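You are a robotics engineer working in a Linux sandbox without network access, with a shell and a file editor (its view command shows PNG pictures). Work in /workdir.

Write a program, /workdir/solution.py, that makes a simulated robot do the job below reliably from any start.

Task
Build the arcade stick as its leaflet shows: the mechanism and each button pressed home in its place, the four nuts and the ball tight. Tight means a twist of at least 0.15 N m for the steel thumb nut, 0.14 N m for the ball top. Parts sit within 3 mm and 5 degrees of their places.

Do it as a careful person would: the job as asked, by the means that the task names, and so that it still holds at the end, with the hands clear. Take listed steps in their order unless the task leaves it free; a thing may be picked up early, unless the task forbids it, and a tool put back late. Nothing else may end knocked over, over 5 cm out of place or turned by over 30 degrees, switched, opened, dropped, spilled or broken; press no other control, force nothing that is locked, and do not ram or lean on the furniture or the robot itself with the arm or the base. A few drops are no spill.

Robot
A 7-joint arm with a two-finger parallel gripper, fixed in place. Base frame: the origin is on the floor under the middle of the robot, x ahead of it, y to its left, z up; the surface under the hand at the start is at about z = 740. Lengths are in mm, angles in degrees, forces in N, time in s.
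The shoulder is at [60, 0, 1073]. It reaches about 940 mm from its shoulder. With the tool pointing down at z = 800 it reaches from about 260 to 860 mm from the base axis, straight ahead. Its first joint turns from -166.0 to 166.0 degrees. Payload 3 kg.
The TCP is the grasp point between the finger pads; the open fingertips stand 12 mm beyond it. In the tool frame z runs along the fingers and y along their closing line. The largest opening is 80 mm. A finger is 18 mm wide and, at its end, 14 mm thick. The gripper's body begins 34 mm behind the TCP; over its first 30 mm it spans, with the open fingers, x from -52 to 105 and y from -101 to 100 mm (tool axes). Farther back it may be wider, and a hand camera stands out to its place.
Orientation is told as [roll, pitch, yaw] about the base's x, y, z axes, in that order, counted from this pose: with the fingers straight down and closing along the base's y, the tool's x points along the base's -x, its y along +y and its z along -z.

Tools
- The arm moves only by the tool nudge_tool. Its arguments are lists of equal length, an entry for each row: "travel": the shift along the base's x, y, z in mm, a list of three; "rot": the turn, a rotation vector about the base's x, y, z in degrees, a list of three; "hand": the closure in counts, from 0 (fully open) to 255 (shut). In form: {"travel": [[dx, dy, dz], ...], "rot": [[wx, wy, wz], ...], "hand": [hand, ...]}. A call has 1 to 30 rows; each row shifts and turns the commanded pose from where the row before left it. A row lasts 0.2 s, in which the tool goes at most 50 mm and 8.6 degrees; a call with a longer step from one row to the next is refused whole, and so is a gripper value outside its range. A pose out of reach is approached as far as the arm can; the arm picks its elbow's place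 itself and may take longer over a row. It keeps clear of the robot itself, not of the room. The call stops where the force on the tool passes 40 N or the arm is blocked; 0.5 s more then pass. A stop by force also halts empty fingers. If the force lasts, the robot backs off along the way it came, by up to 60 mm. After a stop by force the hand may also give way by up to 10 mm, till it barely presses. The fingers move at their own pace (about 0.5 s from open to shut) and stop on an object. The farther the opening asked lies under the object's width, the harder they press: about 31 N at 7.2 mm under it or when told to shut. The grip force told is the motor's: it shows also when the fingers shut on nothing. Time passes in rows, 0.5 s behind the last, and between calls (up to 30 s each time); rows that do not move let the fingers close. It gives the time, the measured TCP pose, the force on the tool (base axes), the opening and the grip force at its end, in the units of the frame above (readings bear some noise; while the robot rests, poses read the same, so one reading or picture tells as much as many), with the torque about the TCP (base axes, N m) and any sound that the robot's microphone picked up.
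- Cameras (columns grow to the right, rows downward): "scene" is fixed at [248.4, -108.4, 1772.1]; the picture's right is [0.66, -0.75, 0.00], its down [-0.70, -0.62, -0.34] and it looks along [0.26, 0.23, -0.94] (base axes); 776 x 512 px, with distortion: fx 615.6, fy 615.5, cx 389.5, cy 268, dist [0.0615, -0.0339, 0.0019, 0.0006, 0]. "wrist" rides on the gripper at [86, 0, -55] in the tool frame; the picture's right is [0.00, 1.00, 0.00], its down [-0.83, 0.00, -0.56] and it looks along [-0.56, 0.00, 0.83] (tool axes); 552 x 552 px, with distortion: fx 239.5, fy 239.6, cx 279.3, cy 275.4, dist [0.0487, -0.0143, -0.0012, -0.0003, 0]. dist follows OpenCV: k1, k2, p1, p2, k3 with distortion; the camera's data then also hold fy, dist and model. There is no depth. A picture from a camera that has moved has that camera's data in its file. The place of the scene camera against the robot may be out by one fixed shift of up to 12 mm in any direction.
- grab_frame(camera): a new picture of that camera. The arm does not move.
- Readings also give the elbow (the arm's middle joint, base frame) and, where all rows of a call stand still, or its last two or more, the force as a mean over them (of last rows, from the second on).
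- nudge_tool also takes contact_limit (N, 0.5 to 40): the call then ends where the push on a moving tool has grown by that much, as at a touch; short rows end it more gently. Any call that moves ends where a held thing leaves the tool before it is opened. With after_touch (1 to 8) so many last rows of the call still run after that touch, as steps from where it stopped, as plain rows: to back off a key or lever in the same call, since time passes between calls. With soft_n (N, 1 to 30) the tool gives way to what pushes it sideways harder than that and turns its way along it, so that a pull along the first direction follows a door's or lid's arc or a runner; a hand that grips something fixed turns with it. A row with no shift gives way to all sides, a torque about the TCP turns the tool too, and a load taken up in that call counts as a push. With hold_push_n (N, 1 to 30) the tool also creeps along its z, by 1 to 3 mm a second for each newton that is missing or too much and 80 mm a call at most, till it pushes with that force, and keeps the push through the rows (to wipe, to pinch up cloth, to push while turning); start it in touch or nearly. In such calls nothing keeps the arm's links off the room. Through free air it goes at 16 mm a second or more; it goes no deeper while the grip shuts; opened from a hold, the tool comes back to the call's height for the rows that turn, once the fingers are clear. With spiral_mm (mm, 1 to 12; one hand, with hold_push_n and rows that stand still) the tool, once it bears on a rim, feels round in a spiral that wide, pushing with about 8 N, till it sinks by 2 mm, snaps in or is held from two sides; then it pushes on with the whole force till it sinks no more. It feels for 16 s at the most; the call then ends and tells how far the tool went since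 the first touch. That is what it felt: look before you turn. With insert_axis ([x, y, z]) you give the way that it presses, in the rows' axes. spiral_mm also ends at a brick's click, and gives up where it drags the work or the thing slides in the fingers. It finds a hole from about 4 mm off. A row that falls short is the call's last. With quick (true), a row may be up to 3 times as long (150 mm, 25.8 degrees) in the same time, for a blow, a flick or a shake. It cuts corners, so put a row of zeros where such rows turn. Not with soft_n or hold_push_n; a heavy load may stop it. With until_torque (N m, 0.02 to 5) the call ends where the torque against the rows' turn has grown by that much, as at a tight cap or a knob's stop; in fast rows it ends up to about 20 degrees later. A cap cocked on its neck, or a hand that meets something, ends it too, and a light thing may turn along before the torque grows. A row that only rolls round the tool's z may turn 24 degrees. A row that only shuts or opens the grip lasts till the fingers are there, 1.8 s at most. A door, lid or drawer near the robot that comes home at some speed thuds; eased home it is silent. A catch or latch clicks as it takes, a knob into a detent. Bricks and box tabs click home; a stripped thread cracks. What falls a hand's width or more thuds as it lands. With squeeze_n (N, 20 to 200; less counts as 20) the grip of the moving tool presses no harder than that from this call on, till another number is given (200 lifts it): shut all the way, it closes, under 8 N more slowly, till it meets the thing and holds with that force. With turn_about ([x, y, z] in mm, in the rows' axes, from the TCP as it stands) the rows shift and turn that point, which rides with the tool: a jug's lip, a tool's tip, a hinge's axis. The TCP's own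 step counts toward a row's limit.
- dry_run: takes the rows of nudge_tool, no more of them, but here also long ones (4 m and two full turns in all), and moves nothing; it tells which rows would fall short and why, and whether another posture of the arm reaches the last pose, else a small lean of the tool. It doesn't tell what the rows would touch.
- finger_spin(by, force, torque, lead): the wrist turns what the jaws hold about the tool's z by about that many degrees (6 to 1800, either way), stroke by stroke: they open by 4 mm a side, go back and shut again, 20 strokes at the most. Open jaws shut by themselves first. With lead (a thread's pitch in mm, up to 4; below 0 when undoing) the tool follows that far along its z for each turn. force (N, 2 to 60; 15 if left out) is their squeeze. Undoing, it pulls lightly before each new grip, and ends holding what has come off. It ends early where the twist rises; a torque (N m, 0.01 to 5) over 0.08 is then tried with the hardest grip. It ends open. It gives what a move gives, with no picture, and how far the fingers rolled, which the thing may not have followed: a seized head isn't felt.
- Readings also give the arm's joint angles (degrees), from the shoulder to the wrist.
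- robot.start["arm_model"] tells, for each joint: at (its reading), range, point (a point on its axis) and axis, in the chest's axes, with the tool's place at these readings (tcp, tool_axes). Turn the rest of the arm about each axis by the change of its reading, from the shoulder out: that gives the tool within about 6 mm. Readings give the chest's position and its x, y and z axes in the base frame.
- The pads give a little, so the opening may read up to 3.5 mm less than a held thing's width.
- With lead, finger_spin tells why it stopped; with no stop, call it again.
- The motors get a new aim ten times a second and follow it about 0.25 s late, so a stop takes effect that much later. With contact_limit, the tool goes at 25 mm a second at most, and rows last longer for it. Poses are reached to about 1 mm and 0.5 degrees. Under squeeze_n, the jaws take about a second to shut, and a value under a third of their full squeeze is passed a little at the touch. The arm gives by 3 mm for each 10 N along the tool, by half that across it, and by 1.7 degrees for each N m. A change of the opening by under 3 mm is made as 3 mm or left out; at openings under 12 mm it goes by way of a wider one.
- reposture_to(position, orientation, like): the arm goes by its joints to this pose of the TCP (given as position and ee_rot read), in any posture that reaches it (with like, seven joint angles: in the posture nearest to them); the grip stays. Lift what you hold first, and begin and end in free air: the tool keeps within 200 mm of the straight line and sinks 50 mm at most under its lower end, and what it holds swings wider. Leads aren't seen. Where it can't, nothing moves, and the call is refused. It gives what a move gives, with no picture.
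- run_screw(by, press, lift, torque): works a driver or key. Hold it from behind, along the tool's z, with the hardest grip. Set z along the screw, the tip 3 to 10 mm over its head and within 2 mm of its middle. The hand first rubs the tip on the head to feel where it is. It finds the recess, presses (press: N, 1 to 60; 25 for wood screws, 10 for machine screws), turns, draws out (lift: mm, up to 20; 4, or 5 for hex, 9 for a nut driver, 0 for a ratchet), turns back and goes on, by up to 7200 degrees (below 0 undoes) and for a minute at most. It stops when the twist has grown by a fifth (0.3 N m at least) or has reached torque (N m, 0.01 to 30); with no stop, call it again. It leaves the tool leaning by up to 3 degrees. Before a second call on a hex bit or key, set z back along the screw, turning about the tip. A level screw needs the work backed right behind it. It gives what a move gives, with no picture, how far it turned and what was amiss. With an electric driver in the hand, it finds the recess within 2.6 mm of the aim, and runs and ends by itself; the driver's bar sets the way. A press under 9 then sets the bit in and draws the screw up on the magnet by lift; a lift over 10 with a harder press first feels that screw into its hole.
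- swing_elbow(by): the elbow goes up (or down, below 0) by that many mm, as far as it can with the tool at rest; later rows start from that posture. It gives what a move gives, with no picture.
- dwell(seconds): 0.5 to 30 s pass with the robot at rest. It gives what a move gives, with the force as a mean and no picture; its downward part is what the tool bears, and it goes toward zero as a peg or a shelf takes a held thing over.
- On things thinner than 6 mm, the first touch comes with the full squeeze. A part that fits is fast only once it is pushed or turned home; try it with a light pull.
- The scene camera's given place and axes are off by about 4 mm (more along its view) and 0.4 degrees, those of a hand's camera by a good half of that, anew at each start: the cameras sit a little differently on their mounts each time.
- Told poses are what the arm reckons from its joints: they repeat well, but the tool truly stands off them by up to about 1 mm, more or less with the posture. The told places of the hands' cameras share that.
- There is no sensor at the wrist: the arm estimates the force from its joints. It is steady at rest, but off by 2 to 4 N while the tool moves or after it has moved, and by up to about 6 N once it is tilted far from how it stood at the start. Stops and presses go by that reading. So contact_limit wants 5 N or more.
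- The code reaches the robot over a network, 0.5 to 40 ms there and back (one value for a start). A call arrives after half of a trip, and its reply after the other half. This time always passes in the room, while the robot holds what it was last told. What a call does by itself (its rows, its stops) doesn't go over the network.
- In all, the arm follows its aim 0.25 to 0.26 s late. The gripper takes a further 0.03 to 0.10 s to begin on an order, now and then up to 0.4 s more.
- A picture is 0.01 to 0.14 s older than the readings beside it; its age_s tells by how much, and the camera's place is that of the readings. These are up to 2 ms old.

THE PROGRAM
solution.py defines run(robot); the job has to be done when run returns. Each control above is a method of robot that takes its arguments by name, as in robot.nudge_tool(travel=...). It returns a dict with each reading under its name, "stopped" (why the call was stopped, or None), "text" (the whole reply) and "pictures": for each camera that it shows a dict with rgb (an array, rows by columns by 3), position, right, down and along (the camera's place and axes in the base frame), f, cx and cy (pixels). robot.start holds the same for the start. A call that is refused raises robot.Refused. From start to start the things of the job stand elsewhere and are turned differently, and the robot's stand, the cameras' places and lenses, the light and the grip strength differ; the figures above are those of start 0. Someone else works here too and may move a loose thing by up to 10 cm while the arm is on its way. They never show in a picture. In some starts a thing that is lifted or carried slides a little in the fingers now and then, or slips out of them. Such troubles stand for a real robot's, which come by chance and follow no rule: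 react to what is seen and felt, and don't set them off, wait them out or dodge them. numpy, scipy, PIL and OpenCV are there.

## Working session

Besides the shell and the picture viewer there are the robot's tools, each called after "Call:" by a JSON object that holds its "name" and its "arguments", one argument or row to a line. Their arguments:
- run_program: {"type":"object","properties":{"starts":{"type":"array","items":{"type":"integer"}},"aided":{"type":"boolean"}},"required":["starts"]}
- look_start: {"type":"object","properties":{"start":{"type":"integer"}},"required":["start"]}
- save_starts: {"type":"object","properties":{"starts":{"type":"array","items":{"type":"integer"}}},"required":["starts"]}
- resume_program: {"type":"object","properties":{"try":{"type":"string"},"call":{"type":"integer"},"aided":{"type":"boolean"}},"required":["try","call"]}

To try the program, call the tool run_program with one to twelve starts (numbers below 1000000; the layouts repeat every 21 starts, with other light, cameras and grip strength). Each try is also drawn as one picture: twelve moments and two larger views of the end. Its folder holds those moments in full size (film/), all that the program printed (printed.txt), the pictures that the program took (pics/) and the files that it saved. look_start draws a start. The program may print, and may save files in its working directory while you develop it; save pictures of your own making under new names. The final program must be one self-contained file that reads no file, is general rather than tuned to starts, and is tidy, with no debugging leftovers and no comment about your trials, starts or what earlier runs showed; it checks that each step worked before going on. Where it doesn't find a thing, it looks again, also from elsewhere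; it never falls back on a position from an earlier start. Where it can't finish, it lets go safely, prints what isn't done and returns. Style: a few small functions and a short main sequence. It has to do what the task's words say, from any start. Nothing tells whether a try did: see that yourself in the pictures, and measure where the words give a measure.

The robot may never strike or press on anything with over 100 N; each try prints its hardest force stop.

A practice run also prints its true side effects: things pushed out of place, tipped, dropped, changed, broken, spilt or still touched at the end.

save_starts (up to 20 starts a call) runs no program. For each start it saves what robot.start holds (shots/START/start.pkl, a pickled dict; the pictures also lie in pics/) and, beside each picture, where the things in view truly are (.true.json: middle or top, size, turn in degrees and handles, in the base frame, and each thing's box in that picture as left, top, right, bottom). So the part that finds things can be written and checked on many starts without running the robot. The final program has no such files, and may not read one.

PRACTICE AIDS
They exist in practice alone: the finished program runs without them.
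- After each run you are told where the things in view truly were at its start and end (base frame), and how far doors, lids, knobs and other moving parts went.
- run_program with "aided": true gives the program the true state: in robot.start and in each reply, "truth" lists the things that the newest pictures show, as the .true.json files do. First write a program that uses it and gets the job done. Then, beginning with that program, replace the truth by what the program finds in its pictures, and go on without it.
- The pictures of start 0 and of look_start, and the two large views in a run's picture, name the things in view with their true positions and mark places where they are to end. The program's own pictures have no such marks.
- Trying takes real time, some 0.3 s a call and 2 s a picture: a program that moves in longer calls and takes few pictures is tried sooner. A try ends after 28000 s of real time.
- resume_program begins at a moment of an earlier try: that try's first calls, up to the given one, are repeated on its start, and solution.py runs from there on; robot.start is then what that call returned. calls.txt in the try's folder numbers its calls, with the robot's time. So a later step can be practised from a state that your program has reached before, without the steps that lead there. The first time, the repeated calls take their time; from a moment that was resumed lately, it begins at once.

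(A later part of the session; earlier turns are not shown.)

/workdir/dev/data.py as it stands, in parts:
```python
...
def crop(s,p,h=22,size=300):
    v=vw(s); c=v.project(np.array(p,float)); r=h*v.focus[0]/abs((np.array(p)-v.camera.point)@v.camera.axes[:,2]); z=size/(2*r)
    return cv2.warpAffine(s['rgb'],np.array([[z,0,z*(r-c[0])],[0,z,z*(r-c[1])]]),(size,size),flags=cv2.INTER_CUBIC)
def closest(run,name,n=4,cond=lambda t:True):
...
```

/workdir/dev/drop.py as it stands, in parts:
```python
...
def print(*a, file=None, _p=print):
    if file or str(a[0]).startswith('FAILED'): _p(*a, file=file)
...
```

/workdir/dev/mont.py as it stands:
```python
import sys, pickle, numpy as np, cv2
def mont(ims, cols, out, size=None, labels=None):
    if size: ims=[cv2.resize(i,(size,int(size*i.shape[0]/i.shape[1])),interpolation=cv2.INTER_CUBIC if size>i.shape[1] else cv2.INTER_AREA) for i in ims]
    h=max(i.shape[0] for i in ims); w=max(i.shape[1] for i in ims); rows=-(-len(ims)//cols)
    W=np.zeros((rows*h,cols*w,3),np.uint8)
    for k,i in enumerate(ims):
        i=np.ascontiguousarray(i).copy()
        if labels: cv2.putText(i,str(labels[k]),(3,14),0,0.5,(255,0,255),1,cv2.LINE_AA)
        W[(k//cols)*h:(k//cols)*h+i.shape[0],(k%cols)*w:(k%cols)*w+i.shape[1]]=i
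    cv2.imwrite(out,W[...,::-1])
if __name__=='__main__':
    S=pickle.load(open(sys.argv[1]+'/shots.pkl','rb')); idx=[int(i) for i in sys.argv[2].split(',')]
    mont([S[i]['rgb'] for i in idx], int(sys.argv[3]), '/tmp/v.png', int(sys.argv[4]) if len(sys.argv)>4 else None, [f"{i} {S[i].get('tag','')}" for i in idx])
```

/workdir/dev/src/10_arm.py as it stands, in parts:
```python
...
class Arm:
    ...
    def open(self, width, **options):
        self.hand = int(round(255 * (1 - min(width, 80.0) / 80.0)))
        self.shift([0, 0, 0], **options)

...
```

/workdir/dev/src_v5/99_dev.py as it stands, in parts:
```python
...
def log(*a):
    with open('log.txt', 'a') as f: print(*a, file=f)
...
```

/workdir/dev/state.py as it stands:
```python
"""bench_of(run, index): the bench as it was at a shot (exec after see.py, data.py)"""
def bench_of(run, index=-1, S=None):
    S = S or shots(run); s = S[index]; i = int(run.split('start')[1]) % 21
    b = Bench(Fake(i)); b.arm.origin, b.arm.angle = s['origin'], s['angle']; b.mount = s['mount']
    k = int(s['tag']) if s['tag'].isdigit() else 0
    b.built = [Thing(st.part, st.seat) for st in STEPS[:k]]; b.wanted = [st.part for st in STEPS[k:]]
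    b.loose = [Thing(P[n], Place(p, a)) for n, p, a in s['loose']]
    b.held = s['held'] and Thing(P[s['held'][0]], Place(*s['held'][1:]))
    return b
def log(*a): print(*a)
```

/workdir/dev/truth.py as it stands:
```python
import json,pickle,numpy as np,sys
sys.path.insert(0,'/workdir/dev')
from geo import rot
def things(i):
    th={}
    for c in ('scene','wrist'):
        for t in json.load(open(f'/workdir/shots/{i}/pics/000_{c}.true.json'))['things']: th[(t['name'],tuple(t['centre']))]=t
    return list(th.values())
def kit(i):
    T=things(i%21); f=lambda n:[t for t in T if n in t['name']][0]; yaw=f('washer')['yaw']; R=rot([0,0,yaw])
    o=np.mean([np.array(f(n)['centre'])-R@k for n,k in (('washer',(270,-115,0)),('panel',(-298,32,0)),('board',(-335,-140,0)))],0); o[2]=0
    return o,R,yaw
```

```bash
cd /workdir; python3 - <<'EOF'
import glob,re,collections,numpy as np
T=collections.defaultdict(lambda: collections.defaultdict(list)); N=collections.defaultdict(list)
for f in sorted(glob.glob('runs/045_*/log.txt')):
    n=0
    for l in open(f):
        if not l.startswith('X ') or l.startswith('X  '): continue
        w=l.split(); s=re.findall(r'\[([A-Za-z]*)\] (snap|pop)',l)
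        if not s: continue
        s=s[0][0]; k=w[1]+(':'+w[2] if w[1] in('lower','spin','nudge') else '')
        if w[1]=='undo' and state=='pop': pass
        elif w[1] in ('lower','spin','nudge','undo'): T[k][min(n//2*2,6)].append('P' in s)
        if w[1]=='nudge':
            F=[float(x) for x in re.findall(r'\[([-\d. ]+)\]',l)[0].split()]; N[n,w[2]].append((round(np.hypot(*F[:2]),1),'P' in s))
        n+=s.count('P'); state=re.findall(r'\] (snap|pop)',l)[-1]
for k in sorted(T): print(k.ljust(18),*[f'n{n}: {sum(T[k][n])}/{len(T[k][n])}'.ljust(12) for n in (0,2,4,6)])
for k in sorted(N): 
    if k[1]!='0.8': print(k, sorted(f for f,p in N[k] if not p), 'POP', [f for f,p in N[k] if p])
EOF
```

```text
lower:cur          n0: 1/2      n2: 0/3      n4: 3/5      n6: 2/6     
lower:deep         n0: 6/9      n2: 3/10     n4: 3/5      n6: 3/7     
lower:short        n0: 0/3      n2: 2/8      n4: 0/3      n6: 2/5     
lower:soft         n0: 1/3      n2: 0/2      n4: 1/2      n6: 2/4     
nudge:0.8          n0: 0/17     n2: 2/35     n4: 0/14     n6: 0/0     
nudge:1.5          n0: 2/26     n2: 1/39     n4: 3/17     n6: 0/1     
nudge:2.5          n0: 4/22     n2: 3/30     n4: 1/14     n6: 2/2     
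spin:fs15          n0: 1/3      n2: 2/2      n4: 1/2      n6: 2/2     
spin:fs4           n0: 1/3      n2: 0/3      n4: 2/4      n6: 2/2     
spin:hold240       n0: 0/2      n2: 0/5      n4: 1/1      n6: 2/2     
spin:own120        n0: 0/3      n2: 0/3      n4: 0/0      n6: 0/0     
spin:own240        n0: 2/2      n2: 0/3      n4: 1/4      n6: 2/3     
spin:own240flat    n0: 1/2      n2: 1/2      n4: 0/1      n6: 2/3     
undo               n0: 5/9      n2: 6/17     n4: 2/6      n6: 0/0     
(0, '2.5') [np.float64(4.3)] POP [np.float64(5.4), np.float64(4.9)]
(1, '1.5') [np.float64(1.4), np.float64(1.4), np.float64(1.8), np.float64(2.7), np.float64(2.9), np.float64(2.9), np.float64(3.1), np.float64(3.2), np.float64(3.2), np.float64(3.4), np.float64(3.5), np.float64(3.6), np.float64(3.6), np.float64(3.6), np.float64(3.7), np.float64(3.8), np.float64(3.8), np.float64(3.9), np.float64(3.9), np.float64(4.3), np.float64(4.4), np.float64(4.5), np.float64(4.9), np.float64(5.0)] POP [np.float64(1.3), np.float64(1.8)]
(1, '2.5') [np.float64(3.8), np.float64(3.9), np.float64(4.4), np.float64(4.5), np.float64(4.7), np.float64(5.1), np.float64(5.1), np.float64(6.4), np.float64(6.5), np.float64(6.9), np.float64(7.1), np.float64(7.2), np.float64(7.3), np.float64(9.5), np.float64(10.4), np.float64(10.6), np.float64(10.7)] POP [np.float64(1.4), np.float64(1.8)]
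(2, '1.5') [np.float64(1.7), np.float64(2.7), np.float64(2.8), np.float64(2.8), np.float64(2.8), np.float64(2.8), np.float64(3.0), np.float64(3.0), np.float64(3.2), np.float64(3.2), np.float64(3.3), np.float64(3.8), np.float64(3.9), np.float64(4.0), np.float64(4.0), np.float64(4.1), np.float64(4.3), np.float64(4.4), np.float64(4.5), np.float64(4.7), np.float64(5.1)] POP []
(2, '2.5') [np.float64(3.9), np.float64(4.1), np.float64(4.1), np.float64(5.1), np.float64(5.6), np.float64(5.6), np.float64(5.8), np.float64(5.8), np.float64(6.1), np.float64(6.2), np.float64(6.3), np.float64(6.3), np.float64(6.6), np.float64(6.8), np.float64(7.0), np.float64(7.4), np.float64(7.5), np.float64(7.8), np.float64(8.7), np.float64(8.8)] POP [np.float64(3.8), np.float64(1.4)]
(3, '1.5') [np.float64(1.8), np.float64(2.2), np.float64(2.5), np.float64(2.5), np.float64(3.0), np.float64(3.3), np.float64(3.3), np.float64(3.6), np.float64(3.6), np.float64(3.8), np.float64(3.9), np.float64(3.9), np.float64(3.9), np.float64(4.1), np.float64(4.3), np.float64(5.0), np.float64(5.2)] POP [np.float64(3.6)]
(3, '2.5') [np.float64(3.5), np.float64(3.5), np.float64(5.3), np.float64(5.4), np.float64(5.6), np.float64(5.7), np.float64(6.7)] POP [np.float64(7.2)]
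(4, '1.5') [np.float64(3.4), np.float64(3.4), np.float64(4.0), np.float64(4.5), np.float64(4.7), np.float64(6.8)] POP [np.float64(2.1), np.float64(1.3)]
(4, '2.5') [np.float64(4.1), np.float64(5.0), np.float64(5.3), np.float64(6.6), np.float64(6.9), np.float64(9.3), np.float64(9.7)] POP []
(5, '1.5') [np.float64(2.3), np.float64(2.8), np.float64(4.0), np.float64(4.4), np.float64(4.8), np.float64(4.8), np.float64(4.9), np.float64(5.4)] POP [np.float64(2.4)]
(5, '2.5') [np.float64(4.1), np.float64(4.3), np.float64(5.3), np.float64(6.4), np.float64(7.4), np.float64(7.4)] POP [np.float64(8.4)]
(7, '1.5') [np.float64(1.9)] POP []
(7, '2.5') [] POP [np.float64(2.1), np.float64(3.8)]
```

```bash
cd /workdir; for s in 2 9 10 12 14 15; do echo == $s; awk '/^step flip/{p=1} p' runs/045_start$s/log.txt | grep -vE '^  File|^    [a-z~^]|Traceback|stray' | cut -c1-200 | head -30; done; grep -B3 -A3 "TROUBLE" runs/045_start8/log.txt | cut -c1-200; grep -h "40 N" runs/045_*/calls.log | cut -c1-200
```

```text
== 2
step flip 1011
  examine thumb nut 1.02 1.02 2 [  29.1 -143.4   11.3] T0.9 az-153 yaw-0.0 [ 0.8  1.5 -0.1]
  lie take [  29.  -143.5   21.7] T180.0 az-152 yaw0.0 [  29.  -143.5   27.3   -0.   -24.   -90. ]
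   poised 0.0 0
   set down 102 [ 209.7 -175.9   26.     0.    54.1  210. ]
   held 0.52  0.73 [-8.  -0.3  9.6] [ -0.  -20.5   0. ] w 19.2 true [ 0.2 -0.  -0.3] T78/102
   touch 0.2
  examine thumb nut 0.66 0.66 2 [ 216.5 -169.9   13.4] T22.6 az-126 yaw23.1 [-3.9 -1.1 -4.6]
upturned 1047 [([506.0, 282.0, 756.0], 0), ([490.0, 248.0, 756.0], 0), ([461.0, 4.0, 761.0], 90), ([522.0, 121.0, 756.0], 0)]
  examine thumb nut 0.66 0.66 2 [ 216.2 -173.    10.4] T1.4 az114 yaw0.0 [-2.7 -2.  -7.1]
stock 17 missing []
  examine thumb nut 1.02 1.02 2 [  99.6 -111.3   11.4] T0.2 az-25 yaw0.0 [ 0.2 -0.5 -0.4]
  take thumb nut [  99.7 -111.3   10.7] T0.0 az-25 yaw0.0 (array([  99.7, -111.3,   25.7,    0. ,   -0. ,   90. ]), 32, -101)
   poised 0.47 1
fetched 1111 [([506.0, 282.0, 756.0], 0), ([490.0, 248.0, 756.0], 0), ([461.0, 4.0, 761.0], 90), ([522.0, 121.0, 773.0], 0)]
   set down 0 [ 100.  -139.8   28.1    0.     0.   285. ]
   held 0.93  0.92 [-0.6 -0.7 -1.3] [-0.4 -1.2 -0. ] w 19.2 true [ 0.5  0.9 -1.1] T0/0
   touch -0.4
== 9
step flip 1068
  examine thumb nut 1.02 1.02 2 [-112.7 -114.5   11.6] T1.0 az-114 yaw-0.0 [0.5 0.7 0.5]
  lie take [-112.8 -114.7   21.7] T180.0 az-114 yaw-0.0 [-112.8 -114.7   27.3    0.   -24.    90. ]
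   poised 0.22 1
                                                                   ~~~~~~^^^
<run_path>.Failed: the thumb nut is no longer there

== 10
step flip 1072
  examine thumb nut 1.01 1.01 2 [ -84.1 -144.9   11.9] T0.5 az-130 yaw-0.0 [-0.4 -0.5  1.3]
  lie take [ -84.2 -144.9   21.7] T180.0 az50 yaw-0.0 [ -84.2 -144.9   27.3   -0.   -24.   105. ]
   poised 0.3 1
                                                                   ~~~~~~^^^
<run_path>.Failed: the thumb nut is no longer there

== 12
step flip 953
  examine thumb nut 1.0 1.0 2 [ -83.2 -144.4   11.1] T0.7 az-138 yaw-0.0 [1.1 0.6 0.8]
  lie take [ -83.3 -144.5   21.7] T180.0 az40 yaw-0.0 [ -83.3 -144.5   27.3    0.   -24.   105. ]
   poised 0.34 1
   set down 102 [ 229.7 -175.9   26.     0.    54.   210. ]
   held 0.46  0.73 [0.5 0.  3.6] [  0.4 -14.9  -0.4] w 19.2 true [-0.8  1.2 -1.1] T78/102
   touch 0.9
  examine thumb nut 0.69 0.71 2 [ 235.6 -164.3   15.1] T43.5 az-119 yaw14.5 [-4.6  2.7 -4.8]
upturned 990 [([445.0, 215.0, 761.0], 90), ([308.0, 426.0, 756.0], 0), ([317.0, 376.0, 756.0], 0), ([398.0, 335.0, 756.0], 0)]
  examine thumb nut 0.69 0.7 2 [ 236.  -164.8   14.3] T40.9 az-121 yaw0.2 [-4.2  2.5 -5.4]
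stock 17 missing []
  examine thumb nut 1.03 1.03 2 [ 116.  -116.6   10.2] T0.7 az-129 yaw-0.0 [-0.4 -0.1 -0.1]
  take thumb nut [ 115.9 -116.7   10.7] T0.0 az-129 yaw0.0 (array([ 115.9, -116.7,   25.7,    0. ,    0. ,  -90. ]), 32, -103)
   poised 0.0 0
fetched 1059 [([445.0, 215.0, 761.0], 90), ([308.0, 426.0, 756.0], 0), ([317.0, 376.0, 756.0], 0), ([398.0, 334.0, 772.0], 0)]
   set down 0 [ 120.  -140.2   26.1    0.     0.1   90. ]
   held 0.96  0.96 [-0.2  0.6 -1.1] [ 0.1 -0.8  0. ] w 19.2 true [ 0.4 -0.7 -0.3] T0/0
   touch -0.7
== 14
step flip 1018
  examine thumb nut 1.01 1.01 2 [ -82.6 -144.4   11.2] T0.7 az-146 yaw0.0 [ 1.3  1.  -0.4]
  lie take [ -82.6 -144.4   21.7] T180.0 az-145 yaw0.0 [ -82.6 -144.4   27.3    0.   -24.   105. ]
   poised 0.23 1
                                                                   ~~~~~~^^^
<run_path>.Failed: the thumb nut is no longer there

== 15
step flip 1018
  examine thumb nut 1.03 1.03 2 [ -28.1 -144.4   11.5] T0.3 az-104 yaw0.0 [-0.4  0.6  0. ]
  lie take [ -28.2 -144.5   21.7] T180.0 az-104 yaw0.0 [ -28.2 -144.5   27.3    0.   -24.    75. ]
   poised 0.1 1
                                                                   ~~~~~~^^^
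<run_path>.Failed: the thumb nut is no longer there

X undo True [P] pop 406
   set down 0 [-160.  -130.    29.2    0.     0.    45. ]
   stray 31
X TROUBLE the ball top has slipped out
790 1227.5 nudge 4  [-69.6  -4.3 115.6] [0.0, 0.3, 68.0] w 0.0 F [ 0.7  0.2 -0.2] M [0.1, -0.08, -0.08] stopped in row 2: the force on the tool passed its limit at 40 N (the readings are from af
91 177.6 nudge 4  [-70.1  -3.5 115.7] [0.0, -1.0, 0.3] w 0.0 F [-1.2  0.8  0.8] M [-0.15, 0.05, 0.06] stopped in row 2: the force on the tool passed its limit at 40 N (the readings are from af
283 461.7 nudge 4  [-70.5  -4.7 115.9] [-0.5, -0.6, 106.7] w 0.0 F [-1.8  0.4  4.8] M [0.04, 0.19, 0.01] stopped in row 2: the force on the tool passed its limit at 40 N (the readings are from af
```

```bash
cd /workdir
cat > /tmp/rim.py <<'EOF'
exec(open('/workdir/dev/see.py').read()); exec(open('/workdir/dev/data.py').read()); exec(open('/workdir/dev/state.py').read())
ims=[]
for run in ('045_start2','045_start12'):
    L=closest(run,'nut',6,lambda t:t['tilt']==90)
    for d,i,s,p,t in L: print(run,i,round(d),p,t['yaw']); ims.append(crop(s,p,20,250))
cv2.imwrite('/tmp/v.png',np.vstack([np.hstack(ims[:6]),np.hstack(ims[6:12])])[...,::-1])
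EOF
python3 /tmp/rim.py
```

```text
045_start2 112 144 [ 217.82 -171.54   21.  ] -150.0
045_start2 101 147 [ 217.82 -171.54   21.  ] -150.0
045_start2 100 147 [ 217.82 -171.54   21.  ] -150.0
045_start2 102 148 [ 217.82 -171.54   21.  ] -150.0
045_start2 99 149 [ 217.82 -171.54   21.  ] -150.0
045_start2 113 197 [ 217.82 -171.54   21.  ] -150.0
045_start12 73 144 [ 234.1  -168.85   21.  ] 75.0
045_start12 74 144 [ 234.1  -168.85   21.  ] 75.0
045_start12 72 149 [ 234.1  -168.85   21.  ] 75.0
045_start12 75 149 [ 234.1  -168.85   21.  ] 75.0
045_start12 86 150 [ 234.1  -168.85   21.  ] 75.0
045_start12 83 161 [ 234.1  -168.85   21.  ] 75.0
```

View /tmp/v.png

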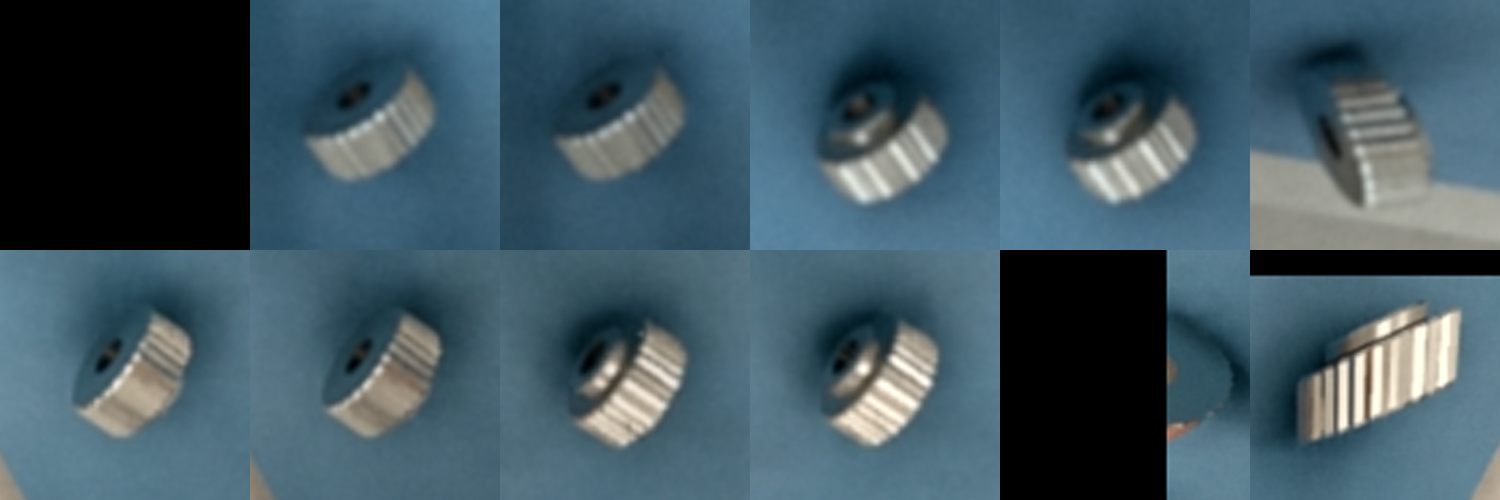

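```bash
cd /workdir; wc -l dev/src/*.py; cat dev/src/10_arm.py dev/src/70_handling.py
```

```text
  248 dev/src/10_arm.py
   62 dev/src/20_room.py
  114 dev/src/30_shapes.py
  131 dev/src/35_parts.py
  144 dev/src/40_sight.py
  213 dev/src/50_bench.py
  225 dev/src/60_finding.py
  292 dev/src/70_handling.py
  234 dev/src/80_job.py
   17 dev/src/99_dev.py
 1680 total
import re
from collections import Counter, namedtuple
from contextlib import suppress
from dataclasses import dataclass
from itertools import islice, product

import cv2
import numpy as np
from scipy.optimize import linear_sum_assignment
from scipy.spatial.transform import Rotation

UP = np.array([0.0, 0.0, 1.0])


class Failed(Exception):
    """A step could not be done."""


class OutOfReach(Failed):
    """The arm fell short of a pose."""


class Missing(Failed):
    """A part did not show, from wherever it was looked for."""


def turn(vector):
    return Rotation.from_rotvec(vector, degrees=True).as_matrix()


def heading(angle):
    return np.array([np.cos(np.radians(angle)), np.sin(np.radians(angle)), 0.0])


def bearing(vector):
    return np.degrees(np.arctan2(vector[1], vector[0]))


def wrap(angle):
    return (angle + 180.0) % 360.0 - 180.0


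def pose_at(point, yaw, pitch=0.0, roll=0.0):
    """A tool pose [x, y, z, roll, pitch, yaw]. The camera trails the heading yaw; pitch > 0 raises it."""
    return np.array([*point, roll, pitch, yaw], float)


def tool_axes(pose):
    return Rotation.from_euler("yxz", pose[[4, 3, 5]], degrees=True).as_matrix() * [-1.0, 1.0, -1.0]


def raised(pose, height):
    return pose + [0, 0, height, 0, 0, 0]


class Place:
    """A frame: its origin and its axes, as columns. A part's origin is the middle of its foot."""

    def __init__(self, point, axes=np.eye(3)):
        self.point, self.axes = np.array(point, float), axes

    def __matmul__(self, other):
        return Place(self.at(other.point), self.axes @ other.axes)

    def at(self, points):
        return self.point + np.asarray(points) @ self.axes.T

    def inverse(self):
        return Place(-self.point @ self.axes, self.axes.T)

    def moved(self, change, pivot):
        spin = turn(change[3:6])
        return Place(pivot + change[:3] + spin @ (self.point - pivot), spin @ self.axes)

    def tilted_to(self, tilt, pivot):
        """The frame turned about a level line through the pivot till it has this tilt."""
        hinge = heading(bearing(self.axes[:, 2]) + 90)
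        return self.moved(np.r_[0, 0, 0, (tilt - self.tilt) * hinge], pivot)

    @property
    def tilt(self):
        return np.degrees(np.arccos(np.clip(self.axes[2, 2], -1, 1)))

    @property
    def yaw(self):
        return bearing(self.axes[:, 0])


def tool_place(pose):
    return Place(pose[:3], tool_axes(pose))


def tool_pose(place):
    pitch, roll, yaw = Rotation.from_matrix(place.axes * [-1.0, 1.0, -1.0]).as_euler("yxz", degrees=True)
    return pose_at(place.point, yaw, pitch, roll)


class Kinematics:
    """Tells whether the arm reaches a pose (base frame) with room left in its joints."""

    def __init__(self, start):
        model, chest = start["arm_model"], np.array(start["chest position"])
        self.zero = np.array(model["at"])
        self.low, self.high = np.array(model["range"]).T
        self.low[3] = 33.0      # with the elbow any straighter, the arm is as good as stretched
        self.points, self.axes = np.array(model["point"]) + chest, np.array(model["axis"])
        self.tcp, self.tool = np.array(model["tcp"]) + chest, np.array(model["tool_axes"]).T

    def forward(self, joints):
        spin, shift, points, axes = np.eye(3), np.zeros(3), [], []
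        steps = turn(self.axes * (joints - self.zero)[:, None])
        for point, axis, step in zip(self.points, self.axes, steps):
            points.append(spin @ point + shift)
            axes.append(spin @ axis)
            spin, shift = spin @ step, shift + spin @ (point - step @ point)
        return spin @ self.tcp + shift, spin @ self.tool, np.array(points), np.array(axes)

    def solve(self, pose):
        """Joint angles, their least distance from a limit, and the wrist's place."""
        side = bearing(pose[:2] - self.points[0, :2])
        joints = np.array([side, 25.0, 0.0, 115.0, 0.0, 40.0, side - pose[5]])
        for share in (0, 0, 0, 0.2, 0.4, 0.6, 0.8, 1, 1, 1, 1, 1, 1, 1):
            tcp, tool, points, axes = self.forward(joints)
            wanted = tool_axes(pose * [1, 1, 1, share, share, 1])
            error = np.r_[pose[:3] - tcp, 300 * Rotation.from_matrix(wanted @ tool.T).as_rotvec()]
            jacobian = np.vstack([np.cross(axes, tcp - points).T, 300 * axes.T])
            step = np.degrees(jacobian.T @ np.linalg.solve(jacobian @ jacobian.T + 200 * np.eye(6), error))
            joints = joints + step * min(1.0, 30 / (np.abs(step).max() + 1e-9))
            joints[3] = max(joints[3], self.low[3] + (20 if share < 1 else 0))
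        room = min((joints - self.low).min(), (self.high - joints).min())
        return joints, (room if np.linalg.norm(error) < 2 else -90.0), points[5]


class Arm:
    """The robot's controls, with all poses in a frame that lies on the table."""

    def __init__(self, robot):
        self.robot, self.kinematics = robot, Kinematics(robot.start)
        self.origin, self.angle = np.array([0.0, 0.0, 740.0]), 0.0
        self.hand, self.clip = 0, None      # the closure asked for, and the last sound of a clip: snap or pop
        self.note(robot.start)

    def note(self, reply):
        self.reply = reply
        self.clip = [self.clip, *re.findall(r"snap|pop", "".join(re.findall(r"heard:.*", reply.get("text", ""))))][-1]
        self.pitch, self.roll, yaw = Rotation.from_euler("xyz", reply["ee_rot"], degrees=True).as_euler("yxz", True)
        rough = bearing(reply["position"]) - reply["joint angles"][6]
        self.base_yaw = rough + wrap(yaw - rough)
        return reply

    @property
    def frame(self):
        return turn(self.angle * UP)

    @property
    def table(self):
        return Place(self.origin, self.frame)

    @property
    def pose(self):
        point = (np.array(self.reply["position"]) - self.origin) @ self.frame
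        return np.r_[point, self.roll, self.pitch, self.base_yaw - self.angle]

    @property
    def width(self):
        return self.reply["width"]

    def is_at(self, pose):
        return np.linalg.norm((self.pose - pose)[:3]) < 2.5 and np.abs(self.pose - pose)[3:].max() < 2

    def in_base(self, pose):
        return np.r_[self.origin + self.frame @ pose[:3], pose[3:5], pose[5] + self.angle]

    def easy_yaw(self, point):
        """The yaw that leaves the last joint in the middle of its range."""
        return bearing(self.origin + self.frame @ point[:3]) - self.angle + 45.0

    def unwound(self, pose):
        middle = self.easy_yaw(pose)
        return np.r_[pose[:5], middle + wrap(pose[5] - middle)]

    def reach(self, pose):
        _, room, wrist = self.kinematics.solve(self.in_base(pose))
        return room, (wrist - self.origin) @ self.frame

    def rows(self, travel, rot, **options):
        """Runs rows; True where none of them was stopped."""
        travel, rot = np.array(travel) @ self.frame.T, np.array(rot) @ self.frame.T
        for i in range(0, len(travel), 30):
            part = slice(i, i + 30)
            self.note(self.robot.nudge_tool(travel=travel[part].tolist(), rot=rot[part].tolist(),
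                                            hand=[self.hand] * len(travel[part]), **options))
            if self.reply["stopped"]:
                return False
        return True

    def move(self, *poses, step=45.0, **options):
        """Straight lines through the poses, easing into and out of each."""
        path = [self.pose]
        for goal in poses:
            start, change = path[-1], goal - path[-1]
            length = max(np.linalg.norm(change[:3]) / step, np.linalg.norm(change[3:]) / 8.0)
            if np.abs(change).max() < 1 and goal is not poses[-1]:
                continue
            count = int(np.ceil(length)) + (2 if length > 1.5 and step > 10 else 0)
            weights = np.ones(max(count, 1))
            if count > np.ceil(length):
                weights[[0, -1]] = 0.35
            path += [start + change * share for share in np.cumsum(weights) / weights.sum()]
        axes = [tool_axes(pose) for pose in path]
        rot = [Rotation.from_matrix(b @ a.T).as_rotvec(degrees=True) for a, b in zip(axes, axes[1:])]
        return self.rows(np.diff(np.array(path)[:, :3], axis=0), rot, **options)

    def shift(self, vector, step=20.0, **options):
        count = max(1, int(np.ceil(np.linalg.norm(vector) / step)))
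        return self.rows([np.array(vector) / count] * count, np.zeros((count, 3)), **options)

    def settle(self, pose, within=0.4):
        """Takes up the last fraction of a millimetre."""
        for _ in range(4):
            error = pose - self.pose
            if np.linalg.norm(error[:2]) < within and abs(error[2]) < 2 * within and np.abs(error[3:]).max() < 0.4:
                return
            self.move(self.pose + (0.8 if np.abs(error).max() < 1.5 else 1.0) * error)

    def drift(self, pose):
        """How far the joints are from the usual posture at this upright pose, and how far the hand would stray on the way."""
        pose, joints = self.in_base(pose), np.array(self.reply["joint angles"])
        usual = self.kinematics.solve(pose)[0]
        tcp, tool, _, _ = self.kinematics.forward((usual + joints) / 2)
        return np.abs(usual - joints).max(), np.linalg.norm(tcp - pose[:3]) + 110 * np.hypot(*tool[:2, 2])

    def swivel(self, pose):
        """Turns the upright tool on the spot, and goes back to the usual posture as it does."""
        pose = self.in_base(pose)
        joints, room, _ = self.kinematics.solve(pose)
        if room > 0:
            with suppress(self.robot.Refused):
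                self.note(self.robot.reposture_to(position=pose[:3].tolist(), orientation=[0.0, 0.0, wrap(pose[5])],
                                                  like=joints.tolist()))

    def open(self, width, **options):
        self.hand = int(round(255 * (1 - min(width, 80.0) / 80.0)))
        self.shift([0, 0, 0], **options)

    def shut(self, squeeze=200):
        self.open(0.0, squeeze_n=squeeze)
        return self.width


# square: the fingers close squarely on the part, and roll it by the skew as they do; straight: it can go to its seat so.
Grip = namedtuple("Grip", "pose opening square straight skew cost", defaults=[False, False, 0.0, 0.0])
LEANS = (0, 12, -12, 24, -24, 36, -32)


def stands(thing):
    """Whether the thing is near enough to upright to be taken along its axis."""
    return thing.place.tilt < (25 if thing.part.waist else 50)


def grip_point(thing):
    return thing.place.at(thing.part.grip if stands(thing) else [0, 0, thing.part.waist or 0])


def square_grips(thing, spare):
    part, place = thing
    axis, upright, yaws = place.axes[:, 2], stands(thing), [(yaw, 0) for yaw in range(0, 360, 15)]
    pitches = LEANS if upright and part.height > 5 else range(-32, 61, 4) if part.waist else (0,)
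    if upright or place.tilt > 155:
        turns = [Rotation.align_vectors(axis * np.sign(axis[2]), UP)[0].as_matrix()]
        yaws = np.add(part.yaws, [(Place([0, 0, 0], turns[0].T) @ place).yaw, 0]) if part.yaws else yaws
    else:
        turns, yaws = [turn(roll * axis) for roll in (0, -8, 8, -16, 16)], [(bearing(axis), 0), (bearing(axis) + 180, 0)]
    for axes, (yaw, lift), pitch in product(turns, yaws, pitches):
        pose = tool_pose(Place(grip_point(thing), axes) @ tool_place(pose_at(lift * UP, yaw, pitch)))
        for skew in (0, pose[3]) if place.tilt > 4 and len(turns) == 1 else (0,):
            yield Grip(pose - [0, 0, 0, skew, 0, 0], part.width + spare, True, upright and not pitch, skew, 0.2 * abs(skew) + 2 * lift)


def rough_grips(thing):
    """Grips from any side and off the middle, good enough to move a part out into the open."""
    part, place = thing
    crown = np.r_[place.at(part.middle)[:2], place.at(part.body)[:, 2].max() - 7]
    points = [grip_point(thing), place.at([0, 0, 18]) + 10 * UP if part is MECHANISM else crown] * bool(part.waist)
    for point, yaw, pitch, (aside, roll) in product(points, range(0, 360, 15), LEANS, ((0, 0), (6, 0), (-6, 0), (0, 12), (0, -12))):
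        tool = tool_place(pose_at(point, yaw, pitch, roll)) @ Place([aside, 0, 0])
        x, y, _ = (tool.inverse() @ place).at(part.body).T
        low, high = np.percentile(y[np.abs(x) < 12], [0, 100])
        if high - low < 62:
            yield Grip(tool_pose(tool @ Place([0, (low + high) / 2, 0])), high - low + 7, cost=abs(aside + roll))


def with_room(bench, thing, grips):
    """Those of the grips that leave the fingers and the hand room, each raised clear of the ground."""
    part, others = thing.part, bench.obstacles(thing)
    blocks, top = bench.floors() + others + part.blocks(thing.place), thing.place.at(part.body)[:, 2].max()
    for grip in grips:
        fingers = tool_place(grip.pose).at(np.vstack([finger_points(grip.opening), finger_points(min(grip.opening, part.width))]))
        rise = max(0.0, (bench.ground(fingers, 2.5) - fingers[:, 2]).max() + min(2.0, part.height - 2))
        pose = raised(grip.pose, rise)
        if rise < 10.5 and pose[2] < top + 10.5:
            room = min(gaps(fingers + rise * UP, others).min(), gaps(tool_place(pose).at(HAND), blocks).min() - 2.5)
            if room > 1.5:
                yield grip._replace(pose=pose, cost=grip.cost + 0.5 * rise - 0.5 * min(room, 12))


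def landings(held):
    """The ways to set the held part down on level ground at the origin: cost, the part's tilt, the tool's pose.
    Upright is best; an upturned part gets there by way of its side."""
    part, place = held
    lean = np.degrees(np.arctan2(-place.axes[0, 2], -place.axes[2, 2]))
    options, fingers = [], finger_points(part.width + 8)
    if abs(place.axes[1, 2]) > 0.15 or part.waist is None:
        return []
    for tilt, cost in ((0, 0), (part.leeway, 15), (part.lying, 60), (part.lying + 12, 70), (part.lying + 24, 88), (180, 130)):
        for pitch in {wrap(tilt - lean), wrap(-tilt - lean)}:
            tool = tool_place(pose_at([0, 0, 0], 0, pitch))
            if part.yaws and 0 < tilt < 180:
                axes = (tool @ place).axes
                tool = Place([0, 0, 0], turn(((bearing(axes[2]) + 45) % 90 - 45) * axes[:, 2])) @ tool
            height = -(tool @ place).at(part.body)[:, 2].min()
            hand = min(tool.at(fingers)[:, 2].min() - 1, tool.at(HAND)[:, 2].min() - 5) + height
            if -45 < pitch < 88 and hand > -12:
                options.append((cost + 5 * max(0, -hand) - 0.3 * min(hand, 10), tilt,
                                raised(tool_pose(tool), height + max(0, -hand))))
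    return sorted(options, key=lambda option: option[0])


def choose_grip(bench, thing):
    """The best grip on the thing, or None. Where it is tight, the fingers open less, or take it anyhow."""
    options, best = [], None
    for tier, grips in enumerate((square_grips(thing, thing.part.spare), square_grips(thing, 6), rough_grips(thing))):
        for grip in with_room(bench, thing, grips):
            held = Thing(thing.part, tool_place(grip.pose).inverse() @ thing.place)
            cost = -100 if grip.straight else min([option[0] for option in landings(held)], default=150)
            cost += np.abs([*grip.pose[3:5], wrap(grip.pose[5] - bench.arm.easy_yaw(grip.pose))]) @ [0.3, 0.03, 0.01]
            options.append(grip._replace(cost=grip.cost + cost + 20 * tier + 35 * bench.mishaps_near(grip.pose)))
        best = next((grip for grip in sorted(options, key=lambda grip: grip.cost)
                     if bench.reaches(grip.pose) and bench.reaches(raised(grip.pose, 70))), None)
        if best and not bench.mishaps_near(best.pose):
            break
    return best


def next_thing(bench, part):
    """The loose part of this kind that is easiest to take; if none can be taken, a part that is in its way."""
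    def distance(thing, point):
        return np.linalg.norm(grip_point(thing) - point)

    things = [thing for thing in bench.loose if thing.part is part]
    costs = [grip.cost + 0.05 * distance(thing, bench.arm.pose[:3]) if (grip := choose_grip(bench, thing)) else np.inf
             for thing in things]
    if min(costs) == np.inf:
        pairs = [(distance(other, grip_point(thing)), other) for thing in things for other in bench.loose
                 if other.part.waist and other is not thing]
        for gap, other in sorted(pairs, key=lambda pair: pair[0]):
            if gap < 110 and choose_grip(bench, other):
                return other
    return things[np.argmin(costs)]


def poise(bench, pose, opening):
    """Opens the fingers and brings them over the pose."""
    bench.arm.open(opening, squeeze_n=200)
    above = bench.free_above(pose, 10)
    bench.travel(above)
    bench.arm.settle(bench.arm.unwound(above), 0.6)


def close_in(bench, pose):
    """Lowers the open fingers round a part."""
    arm = bench.arm
    pose = np.r_[pose[:5], arm.pose[5] + wrap(pose[5] - arm.pose[5])]
    if arm.move(pose, step=3.5, contact_limit=8):
        arm.settle(pose)
    if not arm.is_at(pose):
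        bench.shunned.append(pose)
        raise Failed("the fingers did not get round the part")


def take(bench, thing, grip):
    """Grips the thing, if it is still there, and lifts it a little."""
    arm, part = bench.arm, thing.part
    poise(bench, grip.pose, grip.opening)
    views = showing(bench, [bench.look()], thing.place.at(part.middle) - 0.25 * part.height * UP)
    match = fit(part.shape, views, thing.place, (2, 2, 0, 0, 0, 2))[1]
    log('   poised', round(match, 2), len(views))
    if views and match < 0.3:
        bench.shunned.append(grip.pose)
        raise Failed(f"the {part.name} is no longer there")
    close_in(bench, grip.pose)
    to_tool, width = tool_place(arm.pose + [0, 0, 0, grip.skew, 0, 0]).inverse(), arm.shut(part.squeeze)
    if not (-5 < width - part.width < 2 if grip.square else width > 0.45 * part.width):
        bench.shunned.append(grip.pose)
        raise Failed(f"the fingers missed the {part.name}")
    bench.held = Thing(part, Place([0, -to_tool.at(grip_point(thing))[1] * grip.square, 0]) @ to_tool @ thing.place)
    bench.loose, bench.taken_at = [other for other in bench.loose if other is not thing], arm.pose
    if not arm.shift(16 * UP, step=4.0, contact_limit=15):
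        bench.shunned.append(grip.pose)
        bench.loose.append(release(bench) if still_held(bench) else thing)
        raise Failed(f"the {part.name} did not come up")


def still_held(bench):
    arm, held = bench.arm, bench.held
    return held is not None and arm.width > 0.45 * held.part.width and "left the tool" not in (arm.reply["stopped"] or "")


def check_held(bench):
    if not still_held(bench):
        raise Failed(f"the {bench.held.part.name} has slipped out")


def has_slid(bench):
    """Looks whether the part has slid or swung in the fingers, and notes where it sits now if so."""
    check_held(bench)
    (part, place), views = bench.held, [bench.look(tool_place(bench.arm.pose))]
    unmoved = fit(part.shape, views, place, (0.5, 0.3, 0.5, 0.3, 1, 1), (1.2, 1.0))[1]
    swing = 120 if part is MECHANISM else 18
    swung = [Place([0, 0, 0], turn([0, angle, 0])) @ place for angle in range(-swing, swing + 1, 6)]
    fits = [fit(part.shape, views, guess, (1.5, 0.5, 1.5, 1, 3, 2), (2.0, 1.2, 1.0))
            for guess in [place, *search(part.shape, views, swung, 12, 1.5, 3, along=(0, 2))]]
    fits = [(seen, match, np.linalg.norm(seen.at(part.body) - place.at(part.body), axis=1).mean()) for seen, match, _ in fits]
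    seen, match, way = max(fits, key=lambda result: result[1] - 0.008 * min(result[2], 12))
    slid = way > 2.5 and match > max(unmoved + 0.15, part.sure)
    note_held(bench, f'held {unmoved:.2f} {"SLID" * int(slid)}', match, place, seen)
    if slid:
        bench.held = Thing(part, seen)
    return slid


def pose_for(held, seat, near):
    """The tool's pose, next to the one given, that has the held part at the seat."""
    if not held.part.yaws:
        axes = tool_axes(near) @ held.place.axes
        seat = Place(seat.point, Rotation.align_vectors(seat.axes[:, 2], axes[:, 2])[0].as_matrix() @ axes)
    pose = tool_pose(seat @ held.place.inverse())
    return np.r_[pose[:5], near[5] + wrap(pose[5] - near[5])]


def lower(bench, pose, beyond, touch=6):
    """Goes down till the load touches, but no farther than so much beyond the pose; gives the height over the pose."""
    arm = bench.arm
    arm.shift((pose[2] - beyond - arm.pose[2]) * UP, step=1.5, contact_limit=touch)
    check_held(bench)
    return arm.pose[2] - pose[2]


def release(bench):
    """Opens the fingers and lifts them clear; gives the thing as it was left."""
    arm, (part, place) = bench.arm, bench.held
    thing, bench.held = Thing(part, tool_place(arm.pose) @ place), None
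    arm.open(arm.width + 10, squeeze_n=200)
    arm.shift((thing.place.at(part.body)[:, 2].max() + 22 - arm.pose[2]) * UP, step=6.0)
    return thing


def next_grip(part, place):
    """The grip for which a part that is set down must leave room."""
    point = grip_point(Thing(part, place))
    if 25 <= place.tilt <= 155:
        return pose_at(point, bearing(place.axes[:, 2]) + 180, -24)
    return pose_at(point, place.yaw if part.yaws else 90)


def free_spot(bench, landing):
    """The landing pose, shifted and turned to where the mat has room for the held part."""
    part, blocks = bench.held.part, bench.obstacles()
    spots = np.array([(x, y, MAT) for x in range(-380, 400, 20) for y in range(-170, -110, 10)], float)
    spare = np.minimum(beside(spots, blocks).min(0) - part.radius, -beside(spots, GROUND[1:2])[0] - 0.6 * part.radius + 12)
    cost = 0.02 * np.linalg.norm(spots - bench.arm.pose[:3], axis=1) - np.minimum(spare, 35)
    for spot in spots[np.argsort(cost)][np.sort(cost) < 0][:60]:
        options = []
        for yaw in range(0, 360, 15):
            pose = landing + [*spot, 0, 0, yaw]
            pose[:2] += spot[:2] - (tool_place(pose) @ bench.held.place).at(part.middle)[:2]
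            poses = [pose, next_grip(part, tool_place(pose) @ bench.held.place)]
            room = min(bench.clearance(p, part.width + part.spare, blocks, load) for p, load in zip(poses, (bench.held, None)))
            if room > 10 and not bench.mishaps_near(pose) and all(bench.reaches(p) for p in (*poses, raised(pose, 80))):
                options.append((min(room, 25) + min(bench.arm.reach(bench.arm.unwound(pose))[0], 25), pose))
        if options:
            return max(options, key=lambda option: option[0])[1]
    return None


def resting_pose(bench):
    """The pose that has the held part on the mat, as nearly upright as the grip allows; else, back where it lay."""
    part, place = bench.held
    as_it_lay = bench.taken_at * [0, 0, 0, 1, 1, 0]
    as_it_lay[2] = -(tool_place(as_it_lay) @ place).at(part.body)[:, 2].min()
    for landing in [option[2] for option in landings(bench.held)] + [as_it_lay] * (part is not PANEL):
        pose = free_spot(bench, landing)
        if pose is not None:
            return pose
    return bench.taken_at


def set_down(bench):
    arm = bench.arm
    for _ in range(3):
        pose = resting_pose(bench)
        log('   set down', round((tool_place(pose) @ bench.held.place).tilt), pose)
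        bench.travel(bench.free_above(pose, 15))
        if not has_slid(bench):
            break
    pose = np.r_[arm.pose[:2], pose[2], arm.pose[3:]]
    height = lower(bench, pose, min(15, bench.clearance(pose, arm.width, bench.floors()) - 1))
    log('   touch', round(height, 1))
    if height > 12:
        bench.shunned.append(pose)
        raise Failed("something lies where the part was to be set down")
    bench.loose.append(release(bench))


def find(bench, part):
    """The next thing to take on the way to having this part, measured from close by."""
    for doubt in range(4):
        if any(thing.part is part for thing in bench.loose):
            thing = examine(bench, next_thing(bench, part), doubt)
            if thing:
                return thing
        if doubt < 3:
            take_stock(bench, doubt)
    raise Missing(f"no {part.name} was found")


def fetch(bench, part):
    """Ends with the part in the hand, upright and taken straight from above."""
    for _ in range(8):
        thing = find(bench, part)
        grip = choose_grip(bench, thing)
        log('  take', thing.part.name, show(thing.place), grip and (grip.pose, round(grip.opening), round(grip.cost)))
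        if grip:
            take(bench, thing, grip)
            if grip.straight and thing.part is part:
                return
            set_down(bench)
        elif next_thing(bench, part) is thing:
            break
    raise Failed(f"there is no way to take the {part.name} upright")
```

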